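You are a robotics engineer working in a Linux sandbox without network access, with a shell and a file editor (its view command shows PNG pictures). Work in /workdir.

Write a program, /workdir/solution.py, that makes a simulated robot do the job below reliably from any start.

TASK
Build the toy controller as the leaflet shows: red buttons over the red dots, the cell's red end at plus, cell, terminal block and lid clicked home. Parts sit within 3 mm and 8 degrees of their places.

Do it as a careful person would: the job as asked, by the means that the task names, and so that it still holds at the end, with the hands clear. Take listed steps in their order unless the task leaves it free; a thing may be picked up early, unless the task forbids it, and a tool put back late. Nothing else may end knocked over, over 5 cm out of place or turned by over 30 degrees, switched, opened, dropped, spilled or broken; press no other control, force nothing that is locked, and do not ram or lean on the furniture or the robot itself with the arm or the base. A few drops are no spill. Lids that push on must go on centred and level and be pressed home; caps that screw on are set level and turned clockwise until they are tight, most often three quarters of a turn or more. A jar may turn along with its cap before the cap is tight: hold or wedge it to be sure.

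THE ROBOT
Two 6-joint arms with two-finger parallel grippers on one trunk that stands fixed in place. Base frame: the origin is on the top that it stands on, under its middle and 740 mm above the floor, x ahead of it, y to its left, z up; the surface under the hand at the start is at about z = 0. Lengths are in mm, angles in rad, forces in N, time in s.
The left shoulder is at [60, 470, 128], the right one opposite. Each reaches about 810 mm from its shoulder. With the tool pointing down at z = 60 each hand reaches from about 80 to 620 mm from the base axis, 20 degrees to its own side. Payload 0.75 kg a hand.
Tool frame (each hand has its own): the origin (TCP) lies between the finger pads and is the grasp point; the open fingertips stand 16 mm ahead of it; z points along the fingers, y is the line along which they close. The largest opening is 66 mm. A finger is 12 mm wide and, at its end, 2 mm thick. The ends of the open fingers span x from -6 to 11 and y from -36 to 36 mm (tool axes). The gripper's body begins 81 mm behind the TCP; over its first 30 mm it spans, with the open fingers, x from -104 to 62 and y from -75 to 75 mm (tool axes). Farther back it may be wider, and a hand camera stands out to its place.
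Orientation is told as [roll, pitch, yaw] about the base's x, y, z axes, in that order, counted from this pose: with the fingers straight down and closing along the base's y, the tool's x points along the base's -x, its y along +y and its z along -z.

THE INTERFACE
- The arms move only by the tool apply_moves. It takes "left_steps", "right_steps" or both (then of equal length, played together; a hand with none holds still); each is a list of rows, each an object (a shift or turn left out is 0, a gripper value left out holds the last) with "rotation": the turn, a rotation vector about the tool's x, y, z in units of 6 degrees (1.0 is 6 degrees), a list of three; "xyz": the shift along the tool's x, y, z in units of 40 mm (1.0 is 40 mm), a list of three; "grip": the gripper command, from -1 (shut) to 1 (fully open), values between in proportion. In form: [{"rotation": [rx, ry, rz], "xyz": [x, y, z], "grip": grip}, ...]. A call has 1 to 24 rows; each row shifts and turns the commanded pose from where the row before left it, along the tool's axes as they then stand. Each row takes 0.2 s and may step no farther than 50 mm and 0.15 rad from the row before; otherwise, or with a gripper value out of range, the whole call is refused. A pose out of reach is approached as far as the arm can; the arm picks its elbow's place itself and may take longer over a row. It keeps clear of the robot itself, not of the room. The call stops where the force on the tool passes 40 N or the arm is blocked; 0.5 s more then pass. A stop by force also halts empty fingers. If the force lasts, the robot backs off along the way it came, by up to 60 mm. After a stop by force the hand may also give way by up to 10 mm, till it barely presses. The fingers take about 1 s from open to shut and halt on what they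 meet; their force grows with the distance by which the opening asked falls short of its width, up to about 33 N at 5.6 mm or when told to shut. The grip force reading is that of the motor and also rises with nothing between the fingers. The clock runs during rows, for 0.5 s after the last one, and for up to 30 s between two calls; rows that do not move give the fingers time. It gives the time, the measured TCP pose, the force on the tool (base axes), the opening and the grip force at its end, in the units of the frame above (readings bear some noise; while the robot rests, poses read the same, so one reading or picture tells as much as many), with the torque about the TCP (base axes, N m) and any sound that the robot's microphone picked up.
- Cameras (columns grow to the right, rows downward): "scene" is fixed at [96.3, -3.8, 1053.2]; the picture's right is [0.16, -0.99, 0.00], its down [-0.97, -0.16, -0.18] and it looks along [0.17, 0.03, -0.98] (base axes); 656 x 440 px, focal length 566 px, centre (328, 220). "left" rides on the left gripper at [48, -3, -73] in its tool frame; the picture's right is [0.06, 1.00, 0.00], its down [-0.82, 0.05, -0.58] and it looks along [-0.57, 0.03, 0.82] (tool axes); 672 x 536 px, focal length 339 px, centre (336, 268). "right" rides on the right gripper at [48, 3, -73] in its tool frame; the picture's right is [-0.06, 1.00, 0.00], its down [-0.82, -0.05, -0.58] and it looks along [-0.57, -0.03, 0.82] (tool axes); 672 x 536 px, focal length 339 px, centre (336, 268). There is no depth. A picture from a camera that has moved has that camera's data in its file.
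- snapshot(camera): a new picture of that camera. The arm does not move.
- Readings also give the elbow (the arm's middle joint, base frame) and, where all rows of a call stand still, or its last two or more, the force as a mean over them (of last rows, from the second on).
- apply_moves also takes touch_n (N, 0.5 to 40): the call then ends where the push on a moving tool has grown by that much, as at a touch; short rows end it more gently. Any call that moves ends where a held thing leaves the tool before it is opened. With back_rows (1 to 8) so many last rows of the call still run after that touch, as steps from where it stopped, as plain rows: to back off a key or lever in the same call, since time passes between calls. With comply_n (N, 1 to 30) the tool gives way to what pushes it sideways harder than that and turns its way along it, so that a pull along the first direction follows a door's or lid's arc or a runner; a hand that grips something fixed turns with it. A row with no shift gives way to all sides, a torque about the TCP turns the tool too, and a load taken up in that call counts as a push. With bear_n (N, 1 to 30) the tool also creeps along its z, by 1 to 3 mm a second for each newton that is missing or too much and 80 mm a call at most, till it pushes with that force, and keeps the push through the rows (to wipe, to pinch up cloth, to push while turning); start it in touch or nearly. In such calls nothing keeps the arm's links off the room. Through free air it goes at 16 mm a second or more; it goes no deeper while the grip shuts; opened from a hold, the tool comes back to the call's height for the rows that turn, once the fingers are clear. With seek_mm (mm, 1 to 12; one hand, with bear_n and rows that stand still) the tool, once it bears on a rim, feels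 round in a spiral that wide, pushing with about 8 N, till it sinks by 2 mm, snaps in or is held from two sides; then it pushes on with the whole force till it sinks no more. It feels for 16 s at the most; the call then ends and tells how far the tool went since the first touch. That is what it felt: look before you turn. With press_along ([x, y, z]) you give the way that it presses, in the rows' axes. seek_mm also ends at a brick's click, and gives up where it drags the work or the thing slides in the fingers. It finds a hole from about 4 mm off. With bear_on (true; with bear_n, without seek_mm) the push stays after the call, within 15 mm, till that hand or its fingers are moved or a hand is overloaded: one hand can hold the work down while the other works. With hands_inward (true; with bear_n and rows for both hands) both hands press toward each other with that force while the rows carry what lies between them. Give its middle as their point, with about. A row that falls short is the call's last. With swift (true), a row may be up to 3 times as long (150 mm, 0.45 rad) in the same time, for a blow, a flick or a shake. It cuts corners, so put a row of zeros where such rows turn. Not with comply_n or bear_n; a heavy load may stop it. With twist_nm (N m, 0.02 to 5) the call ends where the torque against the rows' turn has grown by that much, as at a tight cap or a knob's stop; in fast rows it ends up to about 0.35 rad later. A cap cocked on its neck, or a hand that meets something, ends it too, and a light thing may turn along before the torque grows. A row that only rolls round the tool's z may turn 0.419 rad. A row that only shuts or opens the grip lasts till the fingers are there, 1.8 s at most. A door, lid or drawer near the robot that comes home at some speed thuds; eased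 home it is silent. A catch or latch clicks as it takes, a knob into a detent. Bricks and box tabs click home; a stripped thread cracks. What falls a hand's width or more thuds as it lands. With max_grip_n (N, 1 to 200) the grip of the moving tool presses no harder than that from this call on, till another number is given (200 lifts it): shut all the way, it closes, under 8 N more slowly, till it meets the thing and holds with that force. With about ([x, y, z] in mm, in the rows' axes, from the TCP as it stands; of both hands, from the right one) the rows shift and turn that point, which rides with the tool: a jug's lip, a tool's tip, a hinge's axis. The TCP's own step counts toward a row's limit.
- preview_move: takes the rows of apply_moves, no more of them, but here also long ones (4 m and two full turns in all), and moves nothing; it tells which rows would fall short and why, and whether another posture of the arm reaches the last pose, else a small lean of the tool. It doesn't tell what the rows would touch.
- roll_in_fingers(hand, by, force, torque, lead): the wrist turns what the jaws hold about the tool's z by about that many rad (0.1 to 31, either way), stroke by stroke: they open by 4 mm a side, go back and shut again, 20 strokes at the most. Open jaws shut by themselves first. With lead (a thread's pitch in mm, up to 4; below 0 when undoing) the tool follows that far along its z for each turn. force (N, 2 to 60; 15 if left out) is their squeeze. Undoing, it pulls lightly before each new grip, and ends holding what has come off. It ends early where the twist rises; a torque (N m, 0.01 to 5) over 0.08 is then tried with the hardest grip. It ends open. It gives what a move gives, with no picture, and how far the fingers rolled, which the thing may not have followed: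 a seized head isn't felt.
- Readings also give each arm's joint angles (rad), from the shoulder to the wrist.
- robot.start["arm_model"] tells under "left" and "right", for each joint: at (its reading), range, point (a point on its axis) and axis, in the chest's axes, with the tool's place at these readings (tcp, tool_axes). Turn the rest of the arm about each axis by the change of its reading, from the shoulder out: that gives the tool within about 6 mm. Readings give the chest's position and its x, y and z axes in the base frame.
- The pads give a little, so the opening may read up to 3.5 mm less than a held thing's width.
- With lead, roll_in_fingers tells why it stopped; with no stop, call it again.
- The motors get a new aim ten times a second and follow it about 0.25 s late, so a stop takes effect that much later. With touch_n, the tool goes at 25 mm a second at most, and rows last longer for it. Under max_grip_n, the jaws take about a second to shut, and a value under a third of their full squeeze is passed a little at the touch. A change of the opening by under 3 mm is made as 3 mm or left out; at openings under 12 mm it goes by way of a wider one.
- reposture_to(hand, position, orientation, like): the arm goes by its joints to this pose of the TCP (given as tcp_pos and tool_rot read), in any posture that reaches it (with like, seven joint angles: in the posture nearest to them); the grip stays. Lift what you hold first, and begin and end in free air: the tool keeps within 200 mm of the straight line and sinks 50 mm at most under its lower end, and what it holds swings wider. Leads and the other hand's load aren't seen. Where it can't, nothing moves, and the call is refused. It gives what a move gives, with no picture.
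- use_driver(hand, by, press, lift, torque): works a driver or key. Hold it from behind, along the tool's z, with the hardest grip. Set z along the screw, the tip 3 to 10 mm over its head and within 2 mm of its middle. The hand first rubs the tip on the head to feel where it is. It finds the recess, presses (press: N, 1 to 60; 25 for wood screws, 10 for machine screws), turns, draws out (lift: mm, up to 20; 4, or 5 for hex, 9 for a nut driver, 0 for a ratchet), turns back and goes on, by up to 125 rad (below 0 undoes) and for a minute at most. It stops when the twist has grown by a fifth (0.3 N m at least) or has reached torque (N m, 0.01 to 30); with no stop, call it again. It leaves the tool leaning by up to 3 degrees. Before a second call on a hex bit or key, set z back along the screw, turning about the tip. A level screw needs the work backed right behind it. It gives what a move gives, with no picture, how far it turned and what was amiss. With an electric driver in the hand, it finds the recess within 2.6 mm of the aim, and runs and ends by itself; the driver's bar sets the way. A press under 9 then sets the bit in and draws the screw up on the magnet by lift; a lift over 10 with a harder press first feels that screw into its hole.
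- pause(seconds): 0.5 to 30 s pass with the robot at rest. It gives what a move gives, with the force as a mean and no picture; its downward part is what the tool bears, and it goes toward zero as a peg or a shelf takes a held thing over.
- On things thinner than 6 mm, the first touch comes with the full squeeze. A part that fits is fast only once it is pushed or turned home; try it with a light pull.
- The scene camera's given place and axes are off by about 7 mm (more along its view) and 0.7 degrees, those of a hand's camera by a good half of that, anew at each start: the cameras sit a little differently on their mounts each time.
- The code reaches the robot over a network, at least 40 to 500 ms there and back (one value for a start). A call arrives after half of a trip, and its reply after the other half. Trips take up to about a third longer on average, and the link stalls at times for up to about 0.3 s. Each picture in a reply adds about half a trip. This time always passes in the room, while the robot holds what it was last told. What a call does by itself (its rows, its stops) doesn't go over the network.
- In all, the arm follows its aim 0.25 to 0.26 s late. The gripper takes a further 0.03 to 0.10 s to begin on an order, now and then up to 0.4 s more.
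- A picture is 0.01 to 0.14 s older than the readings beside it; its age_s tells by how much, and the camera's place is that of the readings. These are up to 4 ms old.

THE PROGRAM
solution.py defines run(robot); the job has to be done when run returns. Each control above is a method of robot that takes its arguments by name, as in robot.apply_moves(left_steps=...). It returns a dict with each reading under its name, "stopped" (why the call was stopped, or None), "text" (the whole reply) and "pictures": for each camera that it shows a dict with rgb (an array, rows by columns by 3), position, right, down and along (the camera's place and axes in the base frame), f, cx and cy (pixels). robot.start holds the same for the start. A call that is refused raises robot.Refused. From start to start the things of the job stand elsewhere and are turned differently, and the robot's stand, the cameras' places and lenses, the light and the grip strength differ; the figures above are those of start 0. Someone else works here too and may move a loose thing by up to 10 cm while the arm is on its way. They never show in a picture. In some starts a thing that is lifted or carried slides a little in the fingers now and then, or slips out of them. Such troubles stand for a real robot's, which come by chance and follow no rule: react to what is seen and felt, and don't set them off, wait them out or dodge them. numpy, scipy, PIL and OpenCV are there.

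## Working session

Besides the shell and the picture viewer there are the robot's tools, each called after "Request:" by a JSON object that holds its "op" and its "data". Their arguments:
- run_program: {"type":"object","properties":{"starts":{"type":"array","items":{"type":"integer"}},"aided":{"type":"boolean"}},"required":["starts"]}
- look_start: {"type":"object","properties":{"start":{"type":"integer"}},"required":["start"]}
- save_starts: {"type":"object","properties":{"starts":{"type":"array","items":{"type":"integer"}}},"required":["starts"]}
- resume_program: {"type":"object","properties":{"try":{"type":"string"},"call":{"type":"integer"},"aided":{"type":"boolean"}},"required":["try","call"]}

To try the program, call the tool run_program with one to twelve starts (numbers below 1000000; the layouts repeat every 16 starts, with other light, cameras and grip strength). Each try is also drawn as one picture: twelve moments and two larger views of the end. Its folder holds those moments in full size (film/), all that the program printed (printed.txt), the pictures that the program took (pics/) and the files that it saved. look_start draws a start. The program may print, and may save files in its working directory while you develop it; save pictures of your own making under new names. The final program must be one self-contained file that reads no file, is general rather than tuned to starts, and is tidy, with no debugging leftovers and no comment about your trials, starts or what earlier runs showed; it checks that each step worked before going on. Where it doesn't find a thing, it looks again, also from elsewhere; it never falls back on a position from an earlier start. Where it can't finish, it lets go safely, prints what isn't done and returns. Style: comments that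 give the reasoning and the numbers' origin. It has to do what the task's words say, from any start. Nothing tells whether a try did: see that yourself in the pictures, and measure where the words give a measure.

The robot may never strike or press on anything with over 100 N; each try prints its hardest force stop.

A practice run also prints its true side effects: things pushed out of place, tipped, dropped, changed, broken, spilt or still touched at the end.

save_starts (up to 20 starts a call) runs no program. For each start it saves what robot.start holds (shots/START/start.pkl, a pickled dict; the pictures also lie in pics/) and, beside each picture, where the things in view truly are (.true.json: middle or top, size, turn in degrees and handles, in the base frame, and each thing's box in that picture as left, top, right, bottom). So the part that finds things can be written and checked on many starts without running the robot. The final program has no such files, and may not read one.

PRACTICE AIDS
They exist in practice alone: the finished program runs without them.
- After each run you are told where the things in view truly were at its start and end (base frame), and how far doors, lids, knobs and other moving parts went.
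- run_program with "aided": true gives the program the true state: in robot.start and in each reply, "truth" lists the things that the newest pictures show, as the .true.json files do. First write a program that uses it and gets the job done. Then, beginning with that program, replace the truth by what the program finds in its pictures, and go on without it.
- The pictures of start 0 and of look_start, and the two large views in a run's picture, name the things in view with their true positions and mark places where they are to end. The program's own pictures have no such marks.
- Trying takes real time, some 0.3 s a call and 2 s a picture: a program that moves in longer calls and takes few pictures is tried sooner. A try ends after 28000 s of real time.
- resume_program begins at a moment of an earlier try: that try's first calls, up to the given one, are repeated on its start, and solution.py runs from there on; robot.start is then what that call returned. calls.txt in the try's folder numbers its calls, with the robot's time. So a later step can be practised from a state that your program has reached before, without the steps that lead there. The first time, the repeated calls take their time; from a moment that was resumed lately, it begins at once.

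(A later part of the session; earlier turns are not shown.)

```bash
cd /workdir; ls; wc -l src/*
```

```text
D_left.pkl
D_right.pkl
V0.pkl
X.pkl
base_x.py
build.py
colours.pkl
dev
dims.py
e1.py
e2.py
e3.py
e4.py
e5.py
ed.py
grid.py
kin.py
lib0.py
lk.sh
mont.py
ortho.py
pics
pm.py
rc.py
runs
shots
show.sh
slib.py
solution.py
src
src_ctx10
src_ctx6
src_ctx8
src_ctx9
start0
steps.pkl
t1.py
t10.py
t11.py
t12.py
t13.py
t14.py
t15.py
t16.py
t17.py
t18.py
t19.py
t2.py
t20.py
t21.py
t22.py
t3.py
t30.py
t31.py
t32.py
t33.py
t34.py
t35.py
t36.py
t37.py
t38.py
t39.py
t4.py
t40.py
t41.py
t5.py
t50.py
t51.py
t52.py
t53.py
t54.py
t55.py
t56.py
t57.py
t58.py
t59.py
t6.out
t6.py
t60.py
t61.py
t62.py
t63.py
t64.py
t65.py
t66.py
t67.py
t68.py
t69.py
t7.py
t70.py
t71.py
t72.py
t73.py
t74.py
t75.py
t76.py
t77.py
t78.py
t79.py
t8.py
t80.py
t81.py
t82.py
t83.py
t84.py
t85.py
t86.py
t87.py
t88.py
t9.py
tl.py
v
xlib.py
   137 src/a_geometry.py
   173 src/b_shapes.py
   337 src/c_render.py
   131 src/d_calibration.py
   425 src/e_scene.py
   207 src/f_arm.py
   215 src/g_plan.py
   617 src/h_job.py
  2242 total
```

```bash
cd /workdir; cat src/a_geometry.py; cat ed.py; cat build.py
```

```text
"""Builds the toy controller: cell, terminal block, eight switches, lid, eight key pads.

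The arms' readings are off by millimetres and degrees, and the parts have half a millimetre of
play. So the hand cameras do the measuring: the grid on the mat gives a camera's true pose, and
from those poses each arm learns its own errors. Parts are found by matching renderings of their
shapes to the pictures. One that lies wrong way up, or out of reach of the arm that can fit it, is
put down on the way and taken anew. Each step of the leaflet is inspected before the next begins.

Everything is reckoned in the frame of the mat: origin on the table under the middle of the
controller's housing, X to the robot's right, Y away from it, Z up; mm and rad.
"""
import contextlib
import copy
import functools
import itertools

import cv2
import numpy as np
from scipy.spatial import ConvexHull
from scipy.spatial.transform import Rotation


# ----------------------------------------------------------------------------- poses

def rot(vector):
    return Rotation.from_rotvec(vector).as_matrix()


def rotvec(matrix):
    return Rotation.from_matrix(matrix).as_rotvec()


def rx(a):
    c, s = np.cos(a), np.sin(a)
    return np.array([[1, 0, 0], [0, c, -s], [0, s, c]])


def ry(a):
    c, s = np.cos(a), np.sin(a)
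    return np.array([[c, 0, s], [0, 1, 0], [-s, 0, c]])


def rz(a):
    c, s = np.cos(a), np.sin(a)
    return np.array([[c, -s, 0], [s, c, 0], [0, 0, 1]])


def pose(place=(0, 0, 0), axes=np.eye(3)):
    result = np.eye(4)
    result[:3, :3], result[:3, 3] = axes, place
    return result


def inverse(T):
    return pose(-T[:3, :3].T @ T[:3, 3], T[:3, :3].T)


def apply(T, points):
    return np.asarray(points) @ T[:3, :3].T + T[:3, 3]


def shifted(T, by):
    return pose(T[:3, 3] + by, T[:3, :3])


def nudged(T, step):
    """T moved by step[:3] and turned about its own origin by step[3:], in the outer axes."""
    return pose(T[:3, 3] + step[:3], rot(step[3:]) @ T[:3, :3])


def difference(a, b):
    """The step that nudges b onto a."""
    return np.r_[a[:3, 3] - b[:3, 3], rotvec(a[:3, :3] @ b[:3, :3].T)]


def norm(vector, axis=-1):
    return np.linalg.norm(vector, axis=axis)


def unit(vector):
    return vector / norm(vector)[..., None]


UP = np.array([0, 0, 1.0])
DEG = np.pi / 180


# ----------------------------------------------------------------------------- the arms' build

# Shoulders, link lengths and joint ranges are those of robot.start["arm_model"]. The left arm
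# counts its three roll joints the other way round; here both are counted like the right one.
SHOULDER = {"left": np.array([60, 470, 128.0]), "right": np.array([60, -470, 128.0])}
JOINT_SIGN = {"left": np.array([-1, 1, 1, -1, 1, -1]), "right": np.ones(6)}
UPPER_ARM, FOREARM, HAND = np.array([59.55, 0, 300]), 300.0, 199.8
# The elbow is straight at 0.2 rad and the wrist at 0; both are kept bent. The waist stops short of
# the camera post between the shoulders.
JOINT_LOW = np.array([-1.5, -1.75, 0.42, -3.0, 0.15, -3.0])
JOINT_HIGH = np.array([1.5, 1.17, 3.05, 3.0, 2.14, 3.0])
FINGERS_DOWN = np.diag([-1.0, 1, -1])


def chain(side, q):
    """The tool's pose in the robot's frame, with each joint's axis and a point on it."""
    shoulder, waist = SHOULDER[side], rz(q[0])
    upper = waist @ ry(q[1])
    elbow, fore = shoulder + upper @ UPPER_ARM, upper @ ry(q[2])
    wrist, rolled = elbow + FOREARM * fore[:, 2], fore @ rz(q[3])
    tool = rolled @ ry(q[4]) @ rz(q[5])
    axes = np.array([UP, waist[:, 1], waist[:, 1], fore[:, 2], rolled[:, 1], tool[:, 2]])
    return pose(wrist + HAND * tool[:, 2], tool), axes, np.array([shoulder] * 2 + [elbow] + [wrist] * 3)


def solve_joints(side, T):
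    """Elbow-up joint angles for tool poses (..., 4, 4) in the robot's frame; NaN out of reach."""
    x, y, z = np.moveaxis(T[..., :3, 3] - HAND * T[..., :3, 2] - SHOULDER[side], -1, 0)
    waist, out = np.arctan2(y, x), np.hypot(x, y)
    upper, crank = norm(UPPER_ARM), np.arctan2(UPPER_ARM[0], UPPER_ARM[2])
    cosine = (out ** 2 + z ** 2 - upper ** 2 - FOREARM ** 2) / (2 * upper * FOREARM)
    bend = np.arccos(np.where(abs(cosine) <= 1, cosine, np.nan))
    lift = np.arctan2(out, z) - np.arctan2(FOREARM * np.sin(bend), upper + FOREARM * np.cos(bend))
    cw, sw, ce, se = np.cos(waist), np.sin(waist), np.cos(lift + bend), np.sin(lift + bend)
    fore = np.stack([np.stack([cw * ce, sw * ce, -se], -1), np.stack([-sw, cw, 0 * cw], -1),
                     np.stack([cw * se, sw * se, ce], -1)], -2)
    M = fore @ T[..., :3, :3]
    return np.stack([waist, lift - crank, bend + crank, np.arctan2(M[..., 1, 2], M[..., 0, 2]),
                     np.arccos(np.clip(M[..., 2, 2], -1, 1)), np.arctan2(M[..., 2, 1], -M[..., 2, 0])], -1)


def joint_loads(side, q):
    """Rough torque of the arm's own weight on each joint (N m), for links of 0.8, 0.7 and 0.9 kg."""
    tool, axes, at = chain(side, q)
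    loads = np.zeros(6)
    for middle, mass, n in (((at[1] + at[2]) / 2, 0.8, 2), ((at[2] + at[3]) / 2, 0.7, 3),
                            (at[3] + 90 * tool[:3, 2], 0.9, 6)):
        lever = (middle - at[:n]) / 1000
        loads[:n] += 9.81 * mass * (axes[:n, 1] * lever[:, 0] - axes[:n, 0] * lever[:, 1])
    return loads
def sub(path,*pairs):
    p='/workdir/'+path;s=open(p).read()
    for a,b in zip(pairs[::2],pairs[1::2]):
        assert s.count(a)==1,(path,s.count(a),a[:80]);s=s.replace(a,b)
    open(p,'w').write(s)
def between_marks(path,a,b,new):
    p='/workdir/'+path;s=open(p).read();i=s.index(a);j=s.index(b,i) if b else len(s)
    open(p,'w').write(s[:i]+new+s[j:])
import sys,glob,re
parts=sorted(glob.glob('/workdir/src/[a-y]_*.py'))
text=''.join(open(p).read() for p in parts)
if len(sys.argv)==1: text=re.sub(r'(?m)^ *note\(.*\n','',text)
for extra in sys.argv[1:]: text+='\n\n'+open(extra).read()
open('/workdir/solution.py','w').write(text)
compile(text,'solution.py','exec');print(len(text.split('\n')),'lines')
```

```bash
cd /workdir; cat src/h_job.py | sed -n 1,330p
```

```text
# ----------------------------------------------------------------------------- the job

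def nearest_way(kind, where, to):
    """Of the poses that look the same as `where`, the one most like `to`."""
    if kind is CELL:
        local = where[:3, :3].T @ to[:3, 2]
        return where @ pose(axes=rx(np.arctan2(-local[1], local[2])))
    ways = [where] + [where @ pose(axes=rz(np.pi))] * (kind in REVERSIBLE)
    return min(ways, key=lambda way: norm(difference(way, to)[3:]))


SWITCH_TOP = Model(block("black", span(13.9), span(4.85), (5, 7.9))
                   + block("red", span(2.45, 7), span(2.2), (7, 10.5)))
BUTTON = np.array([7, 0, 10.5])
PRESSES = 3         # a part that hasn't clicked by then is taken out again, unless it is seen to be home
# Slides of a held part between the fingers, in the tool's axes: across the camera's line of sight, and along it.
SLIDES = np.array(list(itertools.product(np.arange(-16, 17) / 4, [0], np.arange(-12, 13) / 2))) @ ry(-26.6 * DEG).T
FIXED = 1e-4        # the doubt of what a fit must leave alone
# Five newtons more down and three round and round: enough to slide down a lead-in against the
# joints' friction, and well short of the nine that drag the mat.
WIGGLE = [[0, 0, -2], [0, 0, -5]] + [rz(k * 45 * DEG) @ [3, 0, -5] for k in range(16)] + [[0, 0, -5]] * 2
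# Newtons toward the contact and down: the cell's end finds its contact, then slides down along it.
CELL_PUSHES = (1.5, 0), (3, 0), (3, 0), (3, 0.5), (3, 2), (3, 3.5), (2, 4.5), (1.5, 4.5)


class Hold:
    """A part in the fingers: the plan that it was taken for, and its pose in the tool's frame."""

    def __init__(self, plan, in_hand):
        self.part, self.grasp, self.width, self.in_hand = plan.part, plan.grasp, plan.width, in_hand

    @property
    def pinch(self):
        """The middle of the fingers' hold, in the part's frame."""
        return apply(inverse(self.in_hand), [TIP_MIDDLE, 0, TIP - 3])


class Descent:
    """A way down to a pose that ends more exactly with each try.

    Friction makes small corrections erratic. So each try backs off and comes down with every
    joint going the same way as before; the arm then errs alike, and the error can be trimmed off.
    Joints that the way down hardly turns are swung into line at the top, clear of all neighbours.
    """

    def __init__(self, arm, tool, way_up=UP):
        self.arm, self.aimed, self.trim, self.share = arm, None, np.zeros(6), 0.8
        self.back = arm.joints(shifted(tool, 16 * way_up)) - arm.joints(tool)
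        # It takes about 8 mrad for a joint to break free and slide steadily.
        self.swing = np.copysign(np.maximum(0.008 - abs(self.back), 0), self.back)

    def next_try(self, tool):
        """The joint readings to pass through. Later tries trim off less of the error, as more of it is chance."""
        goals = []
        if self.aimed is not None:
            self.trim, self.share = self.trim + self.share * (self.aimed - self.arm.q), 0.5
            goals = [self.arm.q + share * self.back for share in (0.6, 1)]
        self.aimed = self.arm.joints(tool)
        return (goals + [self.aimed + self.trim + self.back + share * self.swing for share in (1, 1, 0.4, 0)]
                + [self.aimed + self.trim + share * self.back for share in (0.7, 0.4, 0.2, 0.06, 0)])


class Job:
    """The whole job. One arm works at a time, while the other is parked."""

    def __init__(self, robot):
        self.link, self.scene = Link(robot), Scene()
        self.arms = [Arm(self.link, side) for side in SHOULDER]
        self.working = None
        self.lid = LID_SEAT

    # ------------------------------------------------------------------------- getting about

    def parking(self, arm):
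        """Out of the other arm's way, high over its own end of the table."""
        s = np.sign(SHOULDER[arm.side][1])
        return solve_joints(arm.side, pose([300, 400 * s, 150], rz(-0.28 * s) @ FINGERS_DOWN))

    def park(self):
        if self.working:
            self.travel(self.working, self.working.calibration.tool(self.parking(self.working)))
            self.working = None

    def move(self, arm, goals, opening=None, **options):
        """Follows the goals, and checks that the arm got there and still has its part."""
        why = arm.follow(goals, opening, **options)
        if arm.held and arm.opening < arm.held.width / 3:
            raise Trouble(f"the {arm.held.part.kind.name} has left the fingers")
        if why:
            raise Trouble(f"the {arm.side} arm stopped: {why}")

    def slide(self, arm, goal, mm=8, opening=None):
        self.move(arm, arm.straight(arm.tool, goal, mm), opening)

    def lower(self, arm, goal, mm, free=True):
        """The last bit of a way down, in short rows."""
        self.move(arm, arm.straight(arm.tool, goal, mm), onward=True, free=free)

    def travel(self, arm, goal, opening=None):
        """Turns the joints evenly to the goal, lifting the hand wherever it would pass too low."""
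        if self.working not in (None, arm):
            self.park()
        self.working = arm
        start, end = arm.q, arm.joints(goal)
        n = int(max(abs(end - start).max() / 0.12, norm((goal - arm.tool)[:3, 3]) / 38)) + 1
        path = np.array([arm.calibration.tool(start + (end - start) * k / n) for k in range(n + 1)])
        room = Room(self.scene.heights(), 8)
        clear = room.clearance(path, max(arm.opening, opening or 0), 0)
        if arm.held:
            load = apply(arm.held.in_hand, arm.held.part.kind.edges)
            clear = np.minimum(clear, room.over(path, load, room.for_fingers))
        # 20 mm cover the arm's sag and sway; a short hop needs no more room than it has at its ends.
        lifts = np.clip((20 if n > 2 else min(20, clear[0], clear[-1])) - clear, 0, 150)
        lifts = np.max([np.r_[lifts[1:], 0], lifts, np.r_[0, lifts[:-1]]], 0)
        lifts = (lifts - 12 * abs(np.arange(n + 1) - np.arange(n + 1)[:, None])).max(1)
        poses = [raised(T, lift) for T, lift in zip(path[:-1], lifts)][int(lifts[0] < 2):]
        poses += [raised(goal, lift) for lift in np.arange(lifts[-1], 2, -12)]
        goals = [q + min(0, spare_lean(arm, q)) * np.array([0, -1, 1, 0, 0, 0]) for q in map(arm.joints, poses)]
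        goals = [np.clip(q, JOINT_LOW - 0.1, JOINT_HIGH + 0.03) for q in goals]
        # The last row is short, so that the soft arm doesn't swing past its goal.
        self.move(arm, goals + [end + 0.2 * (([start] + goals)[-1] - end), end], opening)

    # ------------------------------------------------------------------------- looking

    def viewpoint(self, arm, point, distance, sight, radius):
        """A tool pose from which the camera sees this far round the point, clear of the fingers, and its cost."""
        room, options = Room(self.scene.heights(), 8), []
        axes = np.array([rz(k * 15 * DEG) @ ry(pitch * DEG) @ FINGERS_DOWN
                         for k in range(24) for pitch in range(-45, 46, 15)])
        # The fingertips stand in row 227 of the picture, so the point is put in a row above them.
        for share, row in itertools.product((1, 0.8, 1.2), (140, 60, 210)):
            line = axes @ arm.calibration.eye[:3, :3] @ unit(rays([(CENTRE[0], row)])[0])
            tools = np.tile(np.eye(4), (len(axes), 1, 1))
            tools[:, :3, :3] = axes
            tools[:, :3, 3] = point - share * distance * line - axes @ arm.calibration.eye[:3, 3]
            turning = np.nan_to_num(abs(arm.calibration.rough_joints(tools) - arm.q).max(1))
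            cost = strain(arm, tools) + 0.4 * turning + 2 * abs(share - 1) + abs(row - 140) / 200
            cost += (4 if distance > 200 else 20) * (1 - line @ sight)
            cost += 20 * (row < radius * FOCAL / (share * distance))
            cost[room.clearance(tools, WIDE_OPEN, 0) < 25] = np.inf
            options.append((cost.min(), tools[cost.argmin()]))
        return min(options, key=lambda option: option[0])

    def look_at(self, arms, point, distance, sight=-UP, focus=None, radius=20):
        """Looks with the handier arm, and adds what it sees to the scene. Gives the view, or None."""
        options = [(*self.viewpoint(arm, np.array(point, float), distance, sight, radius), arm) for arm in arms]
        cost, tool, arm = min(options, key=lambda option: option[0] + (option[2] is not self.working))
        if np.isfinite(cost):
            self.travel(arm, tool, WIDE_OPEN)
            view = arm.look()
            if view.doubt < 4:
                self.scene.update(view, focus)
                return view
        return None

    def get_bearings(self, arm):
        """Looks at the housing from all round till the arm knows where it stands."""
        s = -np.sign(SHOULDER[arm.side][1])
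        for k in range(12):
            with contextlib.suppress(*MISHAPS):
                self.look_at([arm], [s * (20 + 50 * (k % 2)), 20 * (k % 3) - 10 * (k // 3), 15], 250 - 12 * (k // 2))
            if len(arm.calibration.sightings) >= 2:
                self.scene.base = arm.calibration.base
                return
        raise Trouble(f"the {arm.side} hand's camera doesn't find the housing")

    def survey(self, arm, round_=0, till=None):
        """Looks over this arm's half of the table; each round does so from other places."""
        s = -np.sign(SHOULDER[arm.side][1])
        shift = rz(2.4 * round_) @ [40.0 * min(round_, 1), 0, 0]
        for x, y in ((150, -80), (320, -70), (330, 60), (180, 50), (310, 180), (170, 190), (20, 170), (20, -70)):
            if not (till and self.scene.loose(till)):
                with contextlib.suppress(*MISHAPS):     # one look less does no harm
                    self.look_at([arm], np.array([s * x, y, 15]) + shift, 250 - 20 * (round_ % 3),
                                 rot(shift / 150) @ -UP)

    def search(self, kind, round_):
        """Looks for a part of this kind: first round where one went missing, then everywhere."""
        spots = [spot for missed, spot in self.scene.missed if missed is kind][-2:]
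        self.scene.missed = [entry for entry in self.scene.missed if entry[0] is not kind]
        for spot, k in itertools.product(spots[::-1], range(4)):
            if not self.scene.loose(kind):
                self.look_at(self.arms, spot * [1, 1, 0] + rz(2.1 * k) @ [60 * (k > 0), 0, 15], 230)
        for arm in self.arms[::-1 if kind is PAD else 1]:
            self.survey(arm, round_, kind)

    # ------------------------------------------------------------------------- taking and putting

    def choose(self, places):
        """The best plan for any loose part. Stops are weighed only if no part goes straight in with ease."""
        kind = places[0].kind
        rooms = {part: Room(self.scene.heights(part)) for part in self.scene.loose(kind)}
        for part, room in rooms.items():
            if part.on_the_work:        # it has fallen there or sits askew, and is cleared before it is hemmed in
                plan = plan_carry(part, places, self.arms, room, True)
                if np.isfinite(plan.cost) or part.wanted_sight() is not None:
                    return plan
        plans = [plan_carry(part, places, self.arms, room, False) for part, room in rooms.items()]
        for plan in plans:
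            plan.cost += 2 * max(0, 0.8 - plan.part.merit) + 0.3 * (plan.arm is not self.working)
        if min(plan.cost for plan in plans) > 2.8:
            def handiness(part):
                taking = grasp_costs(kind, [part.where], self.arms, rooms[part], 0.3)[0] + part.grudge(self.arms)
                return taking.min() + 2 * (part.where[2, 2] < 0.7) + 2 * max(0, 0.8 - part.merit) - 2 * part.on_its_way
            for part in sorted(rooms, key=handiness):
                plans.append(plan_carry(part, places, self.arms, rooms[part], True))
                if np.isfinite(plans[-1].cost):
                    break
        return min(plans, key=lambda plan: (plan.cost, plan.part.inspections))

    def approach(self, plan):
        """Hovers over the part and looks. Gives the tool's pose for the grasp, or None if the part isn't as thought."""
        arm, old = plan.arm, plan.part
        old.failures.append((arm, old.where @ plan.tool))       # struck out once the part has been set down well
        self.travel(arm, raised(old.where @ plan.tool, HOVER), plan.width + 2 * GAP + 8)
        self.scene.update(arm.look(), old)
        for part in self.scene.loose(old.kind):
            where = nearest_way(old.kind, part.where, old.where)
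            change = difference(where, old.where)
            if part is not old and norm(change[:3]) < 9 and norm(change[3:]) < 12 * DEG:
                part.where, plan.part = where, part
                tool = where @ plan.tool
                if Room(self.scene.heights(part)).clearance(tool[None], plan.width, plan.gap)[0] > -1.5:
                    return tool
        return None

    def take(self, plan, tool):
        """Comes down on the part, grips it, checks the hold by the opening and by eye, and lifts it."""
        arm, part = plan.arm, plan.part
        # The fingers come in along the faces that they are to hold.
        way_in = UP - tool[:3, 1] * tool[2, 1]
        over = shifted(tool, 12 * way_in)
        descent = Descent(arm, over, way_in)
        for k in range(4):
            self.move(arm, descent.next_try(over), None if k else plan.width + 2 * plan.gap, free=False)
            miss = (arm.tool @ FINGERTIPS - over @ FINGERTIPS)[:3, 3]
            note("over", k, miss)
            if norm(miss * [1, 1, 0.5]) < 1.0 + 0.15 * k:
                break
        self.lower(arm, tool, 3.1)
        miss = (arm.tool @ FINGERTIPS - tool @ FINGERTIPS)[:3, 3]
        note("take", part.kind.name, miss)
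        if 1.2 < miss[2] < 4 or miss[2] < -3:
            self.lower(arm, raised(arm.tool, -miss[2]), 1)
        elif miss[2] >= 4:
            raise Trouble(f"the fingers don't get down beside the {part.kind.name}")
        arm.grip(0)
        note("opening", arm.opening, plan.width, arm.reply[f"{arm.side}_grasp_force"])
        # The pads give, so the opening may read 3.5 mm less than the part's width.
        where = self.see_grasped(plan, tool) if plan.width - 4.5 < arm.opening < plan.width + 2 else None
        if where is None:
            arm.grip(max(arm.opening, plan.width) + 2 * plan.gap)
            raise Trouble(f"the fingers don't hold the {part.kind.name} as they should")
        self.scene.parts.remove(part)
        arm.held = Hold(plan, inverse(arm.tool) @ where)
        self.slide(arm, shifted(arm.tool, 24 * way_in), 8)

    def see_grasped(self, plan, tool):
        """The pose of a part that has just been gripped, or None if it doesn't look as it should.

        The jaws have centred the part and squared it to their faces, and it still rests on the
        ground. That leaves its shift along the faces, which a single picture tells well.
        """
        arm, part, view = plan.arm, plan.part, plan.arm.look()
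        y = arm.tool[:3, 1]
        where = nudged(part.where, np.r_[y * ((arm.tool @ inverse(plan.tool) - part.where)[:3, 3] @ y),
                                         np.cross(tool[:3, 1], y)])
        along = unit(np.cross(y, UP))
        # A small part is fitted sharply from the start: blurred, it runs together with its shadow.
        doubt, softens = [1] + [FIXED] * 5, (1, 1, 0, 0, 0)
        if part.kind is LID:
            doubt, softens = [2, 1, FIXED, FIXED, FIXED, 0.03], (4, 3, 2, 2, 1, 1, 0, 0)
        found = fit(part.kind.model, where, [view], doubt, softens, np.c_[along, np.cross(UP, along), UP])
        self.scene.weigh(view)
        note("at grasp", difference(inverse(arm.tool) @ found, inverse(plan.tool)) * [1, 1, 1, 57, 57, 57], (found - where)[:3, 3] @ along, merit_of(part.kind, found, view), misfit(part.kind.model, found, view))
        return found if merit_of(part.kind, found, view) > 0.15 else None

    def see_held(self, arm, view):
        """The held part's pose. It is changed only if the picture shows that the part has slid or turned."""
        kind, expected = arm.held.part.kind, arm.tool @ arm.held.in_hand
        if kind in (LID, CELL):
            # The wide lid shows its whole pose in one picture, and the long cell its tilt.
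            doubt = [2, 0.5, 2, 0.02, 0.1, 0.05] if kind is LID else [FIXED, 0.3, 2, FIXED, 0.1, FIXED]
            where = fit_about(kind.model.faces, arm.held.pinch, expected, [view], doubt, (4, 3, 2, 2, 1, 1, 1, 0, 0),
                              arm.tool[:3, :3])
            change = difference(inverse(arm.tool) @ where, arm.held.in_hand)
            gain = misfit(kind.model, expected, view) - misfit(kind.model, where, view)
            # A cell that hangs free can only slide out of the fingers, not up into them.
            plain = kind is LID or gain > 0.06 and (change[2] > 1.2 or norm(change[3:]) > 3 * DEG)
        else:
            shifts = SLIDES @ arm.tool[:3, :3].T
            match = edge_match(kind.model, expected, view, shifts)
            best = np.argmax(match - 0.002 * norm(shifts) ** 2)
            gain = match[best] - match[norm(shifts) < 0.8].max()
            where, plain = shifted(expected, shifts[best]), gain > 0.04      # a smaller gain may come from shadows
        note("held", difference(inverse(arm.tool) @ where, arm.held.in_hand) * [1, 1, 1, 57, 57, 57], gain, plain)
        if plain:
            arm.held.in_hand = inverse(arm.tool) @ where
        return arm.tool @ arm.held.in_hand

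    def let_go(self, arm, where, place=None):
        """Opens the fingers on a part that now lies at `where`, and lifts them clear."""
        part, width, arm.held = arm.held.part, arm.held.width, None
        part.where, part.place, part.views, part.inspections, part.presses = where, place, [], 0, 0
        self.scene.parts.append(part)
        arm.grip(width + 2 * GAP)
        self.slide(arm, raised(arm.tool, HOVER), 12)

    def put_down(self, arm, where):
        """Sets the held part on the ground at this pose, and looks how it has come to lie."""
        part = arm.held.part
        self.travel(arm, raised(where, 22) @ inverse(arm.held.in_hand))
        self.see_held(arm, arm.look())
        goal = where @ inverse(arm.held.in_hand)
        self.slide(arm, raised(goal, 7), 8)
        self.lower(arm, raised(goal, -0.5), 2.6, free=False)
        note("put down", (arm.tool @ arm.held.in_hand - where)[:3, 3])
        part.on_its_way = True
        self.let_go(arm, where)
        self.scene.update(arm.look(), part)

    def set_aside(self, arm):
        """Puts the held part on a free spot, or else back where it was taken."""
        part, room = arm.held.part, Room(self.scene.heights())
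        stops, extra = stops_for(part, room)
        costs = grasp_costs(part.kind, stops, [arm], room, 0.3)[:, 0, arm.held.grasp] + extra
        self.put_down(arm, stops[costs.argmin()] if np.isfinite(costs).any() else part.where)
```

```bash
cd /workdir; cat src/h_job.py | sed -n 330,620p
```

```text
    # ------------------------------------------------------------------------- fitting

    def seat_in_view(self, place, view, where):
        """Where the view shows the place's seat to be, going by the walls round it. Its part is at `where`."""
        on_lid = place.kind is PAD
        model, frame, seen = (LID.model, LID_SEAT, self.lid) if on_lid else (HOUSING, np.eye(4), np.eye(4))
        middle = place.seat[:3, 3] * [1, 1, 0] + UP * (0 if on_lid else POCKET_TOP)
        near = [face for face in model.faces if norm(face[0].mean(0) - middle) < 48 or place.kind is LID]
        hiding = [(part.kind.model, part.where) for part in self.scene.parts
                  if part.place and (part.kind is PAD) == on_lid]
        found = fit_about(near, middle, seen, [view.without((place.kind.model, where), *hiding)],
                          [0.7, 0.7, FIXED, FIXED, FIXED, 0.002], (2, 1, 1, 0))
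        note("fixture", difference(found @ pose(middle), seen @ pose(middle))[:2], view.doubt)
        return nearest_way(place.kind, found @ inverse(frame) @ place.seat, where)

    def sight_held(self, arm, place, in_the_open=True):
        """Takes a picture and gives the poses of the held part and of its seat."""
        view = arm.look()
        where = self.see_held(arm, view) if in_the_open or place.kind in (LID, CELL) else arm.tool @ arm.held.in_hand
        return where, self.seat_in_view(place, view, where)

    def line_up(self, arm, place, over, lean=0.0):
        """Brings the part to `over` from its seat, leaning about its y. Gives how high it then is over the seat."""
        edges = place.kind.edges
        foot = edges[edges[:, 2] < edges[:, 2].min() + 0.3]
        _, seat = self.sight_held(arm, place)
        tool = shifted(seat @ pose(axes=ry(lean)), over) @ inverse(arm.held.in_hand)
        descent = Descent(arm, tool)
        for k in range(6):
            self.move(arm, descent.next_try(tool), free=False)
            where, seat = self.sight_held(arm, place)
            wanted = shifted(seat @ pose(axes=ry(lean)), over)
            gaps = apply(where, foot) - apply(wanted, foot)
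            note("align", k, difference(where, wanted) * [1, 1, 1, 57, 57, 57], abs(gaps[:, :2]).max())
            # The lead-ins are 1 mm wide.
            if abs(gaps[:, :2]).max() < 0.5 + 0.1 * k and np.ptp(gaps[:, 2]) < 1.5:
                break
            if gaps[:, 2].min() > 5 and k > 0:
                raise Trouble(f"something is in the way of the {place.kind.name}")
            tool = wanted @ inverse(arm.held.in_hand)
        return (where - seat)[2, 3]

    def set_in(self, arm, place):
        """Lowers the held part into its place, and gives the seat's pose.

        What is least sure is the part's shift along the fingers' faces, so later tries aim to either side.
        """
        clicks = self.link.clicks
        for aside in (0, 0, 1.2, -1.2):
            height = self.line_up(arm, place, aside * unit(np.cross(arm.tool[:3, 1], UP)) + (place.depth + 2.5) * UP)
            self.lower(arm, raised(arm.tool, place.short - height - 0.7 * (place.kind is not PAD)), 2, free=False)
            for wiggled in (False, True):
                where, seat = self.sight_held(arm, place, in_the_open=False)
                error = difference(where, seat)
                note("down", wiggled, error * [1, 1, 1, 57, 57, 57], arm.reply[f"{arm.side}_ft_force"], self.link.clicks - clicks)
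                enough = max(place.short + 1.5, place.depth / 2 + 0.3 if wiggled else place.depth / 3)
                if self.link.clicks > clicks or error[2] < enough and norm(error[3:]) < 5 * DEG:
                    return seat
                if not wiggled:
                    arm.bear(where[:3, 3], WIGGLE)
            self.slide(arm, raised(arm.tool, place.depth + 18 - error[2]), 6)
        raise Trouble(f"the {place.kind.name} doesn't go into its place")

    def set_in_cell(self, arm, place):
        """As set_in, for the cell. It has half a millimetre of play and wedges if an end lands on a contact.

        So it goes in as by hand: the held end first, pushed against its contact, which frees the other end.
        """
        end = np.sign(arm.held.pinch[0])
        for _ in range(3):
            height = self.line_up(arm, place, [-end, 0, place.depth + 2.5], end * 4 * DEG)
            self.lower(arm, raised(arm.tool, place.depth - 3.3 - height), 2, free=False)
            pinch = apply(arm.tool @ arm.held.in_hand, arm.held.pinch)
            arm.bear(pinch, [[end * along, 0, -down] for along, down in CELL_PUSHES])
            where, seat = self.sight_held(arm, place)
            error = difference(where, seat)
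            note("down", end, error * [1, 1, 1, 57, 57, 57], (arm.tool @ FINGERTIPS)[:3, 3])
            if error[2] < 7.5 and norm(error[3:]) < 7 * DEG:        # both ends are below the contacts' lead-ins
                self.lower(arm, raised(seat, place.short) @ inverse(where) @ arm.tool, 1.5, free=False)
                arm.bear(pinch, [-force * UP for force in (2, 4, 6, 6, 6)])
                return seat
            self.slide(arm, raised(arm.tool, place.depth + 18 - error[2]), 6)
        raise Trouble("the cell doesn't go into its holder")

    def push_home(self, arm, point, clicks):
        """Pushes down harder and harder till a click is heard. The parts take 8 to 15 N."""
        for force in (10, 16, 22, 28):
            if self.link.clicks == clicks:
                arm.bear(point, [-share * force * UP for share in (0.3, 0.6, 0.8, 1, 1, 1)])
                note("push", force, (arm.tool @ FINGERTIPS)[:3, 3], self.link.clicks - clicks)

    def insert(self, plan):
        """Carries the held part over the housing's walls, sets it in and lets go."""
        arm, part, place = plan.arm, plan.part, plan.place
        high = max(place.depth + 18, WALL_TOP + 6 - place.seat[2, 3] - part.kind.edges[:, 2].min())
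        self.travel(arm, raised(plan.goal, high - place.short) @ inverse(arm.held.in_hand))
        clicks, seat = self.link.clicks, raised(plan.goal, -place.short)
        try:
            seat = self.set_in_cell(arm, place) if part.kind is CELL else self.set_in(arm, place)
            if place.clicks and not place.short:
                self.push_home(arm, seat[:3, 3], clicks)
        except Trouble:
            if self.link.clicks == clicks:      # what has clicked is never pulled at: the housing would come along
                raise
        part.clicked = self.link.clicks > clicks
        self.let_go(arm, seat, place)

    def press(self, part):
        """Presses on the part's top with the shut fingers till it clicks."""
        # A cell that lies aslant is pressed toward its high end; anywhere else would wedge it tighter.
        slant = part.where[2, 0] / DEG * (part.kind is CELL)
        top = apply(part.where, [np.sign(slant) * np.clip(3 * (abs(slant) - 2), 0, 17), 0, 0])
        top += UP * part.kind.model.points[:, 2].max()
        note("press", slant, top)
        # The tips' long side lies across the part, where it can't slip off a round back.
        tools = np.array([pose(top, rz(s * QUARTER) @ FINGERS_DOWN) @ inverse(FINGERTIPS) for s in (-1, 1)])
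        costs = [strain(arm, tools) + 0.3 * (arm is not self.working) for arm in self.arms]
        a, k = np.unravel_index(np.argmin(costs), (2, 2))
        arm, tool, clicks = self.arms[a], tools[k], self.link.clicks
        part.presses += 1
        self.travel(arm, raised(tool, 22), 0)
        arm.look()
        self.slide(arm, raised(tool, 10), 6)
        self.lower(arm, tool, 3, free=False)
        self.push_home(arm, top, clicks)
        part.clicked = self.link.clicks > clicks
        self.slide(arm, raised(arm.tool, HOVER), 12)

    def see_fitted(self, part, place, views, others):
        """The poses of a fitted part and of its seat, and how well the views bear the part out."""
        seats = [self.seat_in_view(place, view, part.where) for view in views]
        seat, views = seats[-1], [view.without(*others) for view in views]
        if part.kind is not PAD:        # its cap hides its collar; other seats show well enough to true up each view
            for view, seen in zip(views, seats):
                view.camera = seat @ inverse(seen) @ view.camera
        model, doubt = part.kind.model, [1, 1, 2, 0.1, 0.1, 0.05]
        if part.kind is SWITCH:     # its dark sides hardly show among its neighbours; its top tells how high it stands
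            model, doubt = SWITCH_TOP, [2, 2, 3] + [FIXED] * 3
        if part.kind is PAD:        # its small cap shows a lean poorly, and its collar allows little
            doubt = [1, 1, 2, 0.02, 0.02, 0.05]
        # A fit on blurred pictures reaches farther, but glare may draw it off; so a sharp one is tried as well.
        fits = [fit(model, seat, views, doubt, softens) for softens in ((1, 1, 0, 0), (4, 3, 2, 2, 1, 1, 0))]
        where = min(fits, key=lambda where: sum(misfit(model, where, view) for view in views))
        self.scene.parts.remove(part)
        for view in views:
            self.scene.weigh(view)
        self.scene.parts.append(part)
        merit = np.mean([merit_of(part.kind, where, view) for view in views])
        if part.kind is SWITCH and not any(view.shows_colour("red", apply(where, BUTTON)) for view in views):
            merit = 0
        return where, seat, merit

    def sits_right(self, part, views, neighbours):
        others = [(other.kind.model, other.where) for other in neighbours]
        place, part.place = part.place, None
        part.where, seat, merit = self.see_fitted(part, place, views, others)
        part.place, error = place, difference(nearest_way(part.kind, part.where, seat), seat)
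        note("RESULT", place.name, error * [1, 1, 1, 57, 57, 57], merit, part.clicked)
        # The task allows 3 mm and 8 degrees. A part caught on a lead-in stands 2 mm high or more;
        # one that has yet to click may do so, as long as it lies level.
        high, askew = 2.5 if part.kind is PAD else 1.7, 8 * DEG
        if place.clicks and part.presses < PRESSES:
            high, askew = place.depth / 2 + 1, 14 * DEG
        in_place = norm(error[:2]) < 2.8 and -2.5 < error[2] < high and norm(error[3:]) < askew
        return part.clicked or merit > 0.4 and in_place

    def inspect(self, step):
        """Looks at a step's parts from two sides, or from four. One that doesn't sit right is loose again."""
        parts = doubted = [part for part in self.scene.parts if part.place in step]
        for sights in ((-0.35, -0.4, -1), (0.35, 0.1, -1)), ((-0.4, 0.15, -1), (0.3, -0.45, -1)):
            if doubted:
                middle = np.mean([part.place.seat[:3, 3] for part in doubted], 0)
                distance = 190 if step[0].kind is LID else 150
                views = [self.look_at(self.arms, middle, distance, unit(np.array(sight)), radius=45)
                         for sight in sights]
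                if None in views:
                    raise Trouble("the work can't be looked at")
                doubted = [part for part in doubted
                           if not self.sits_right(part, views, [other for other in parts if other is not part])]
        for part in parts:
            if part in doubted:
                part.place = None
            elif part.kind is LID:
                self.lid = nearest_way(LID, part.where, LID_SEAT)
        return not doubted

    # ------------------------------------------------------------------------- the whole

    def recover(self, troubles):
        """After trouble: lifts the hand clear, puts down what it still holds, and looks at the spot."""
        arm = self.working
        if arm is None:
            return
        spot = (arm.tool @ FINGERTIPS)[:3, 3]
        if arm.held and arm.opening < arm.held.width / 3:
            self.scene.missed.append((arm.held.part.kind, spot))
            arm.held = None
        if spot[2] < 80:
            with contextlib.suppress(Trouble):
                self.slide(arm, raised(arm.tool, 40), 10)
        if troubles > 1:
            arm.jump(self.parking(arm))
        if arm.held:
            self.set_aside(arm)
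        self.look_at(self.arms, spot * [1, 1, 0] + 15 * UP, 210)

    def advance(self, places, attempt):
        """Does the next thing toward filling one of these places."""
        kind = places[0].kind
        if not self.scene.loose(kind):
            return self.search(kind, attempt + 1)
        plan = self.choose(places)
        part, sight = plan.part, plan.part.wanted_sight()
        note("PLAN", kind.name, part.where[:3, 3], part.where[2, :3], part.merit, plan.arm.side, plan.place and plan.place.name, plan.cost, sight, plan.arm.reply["t"], plan.width, np.arccos(-(plan.goal @ plan.tool)[2, 2]) * 57)
        if sight is not None or not np.isfinite(plan.cost):
            part.inspections += 1
            return self.look_at(self.arms, part.where[:3, 3], 160, -UP if sight is None else sight, part)
        tool = self.approach(plan)
        if tool is not None:
            self.take(plan, tool)
            if plan.place:
                self.insert(plan)
            else:
                plan.part.failures.clear()
                self.put_down(plan.arm, plan.goal)

    def open_places(self, step):
        return [place for place in step if not any(part.place is place for part in self.scene.parts)]

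    def do_step(self, step):
        """Works at one step of the leaflet till it is seen to be done, or the tries are used up."""
        troubles = 0
        for attempt in range(10 * len(step) + 12):
            try:
                if troubles:
                    self.recover(troubles)
                troubles = 0
                if self.open_places(step):
                    self.advance(self.open_places(step), attempt)
                elif self.inspect(step):
                    unheard = [part for part in self.scene.parts if part.place in step
                               and part.place.clicks and not part.clicked and part.presses < PRESSES]
                    if not unheard:
                        return True
                    self.press(unheard[0])
            except MISHAPS as trouble:
                print(f"Trying again, since {trouble}.")
                note("TROUBLE", trouble)
                troubles += 1
        return False

    def work(self):
        """Gets both arms' bearings, finds the parts and follows the leaflet as far as it can."""
        for arm in self.arms:
            arm.find_fingertips([self.link.start["pictures"][arm.side]["rgb"]])
            arm.jump(self.parking(arm))
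        for arm in self.arms[::-1]:
            self.get_bearings(arm)
            self.survey(arm)
        note("found", [sum(p.kind is kind for p in self.scene.parts) for kind in (CELL, TERMINAL, SWITCH, LID, PAD)])
        for step in STEPS:
            if not self.do_step(step):
                return

    def withdraw(self):
        """Puts down what is still held and takes the hands clear of the work."""
        for troubles in range(3):
            with contextlib.suppress(*MISHAPS):
                if troubles or any(arm.held for arm in self.arms):
                    self.recover(troubles)
                return self.park()

    def undone(self):
        """The places that are empty, or whose parts haven't been heard to click."""
        done = [part.place for part in self.scene.parts if part.place and (part.clicked or not part.place.clicks)]
        return [place.name for place in PLACES if place not in done]


def run(robot):
    job = Job(robot)
    try:
        job.work()
    except MISHAPS as trouble:
        print(f"Stopped: {trouble}.")
    job.withdraw()
    undone = job.undone()
    print("Not done: " + ", ".join(undone) + "." if undone else "The controller is built.")
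```

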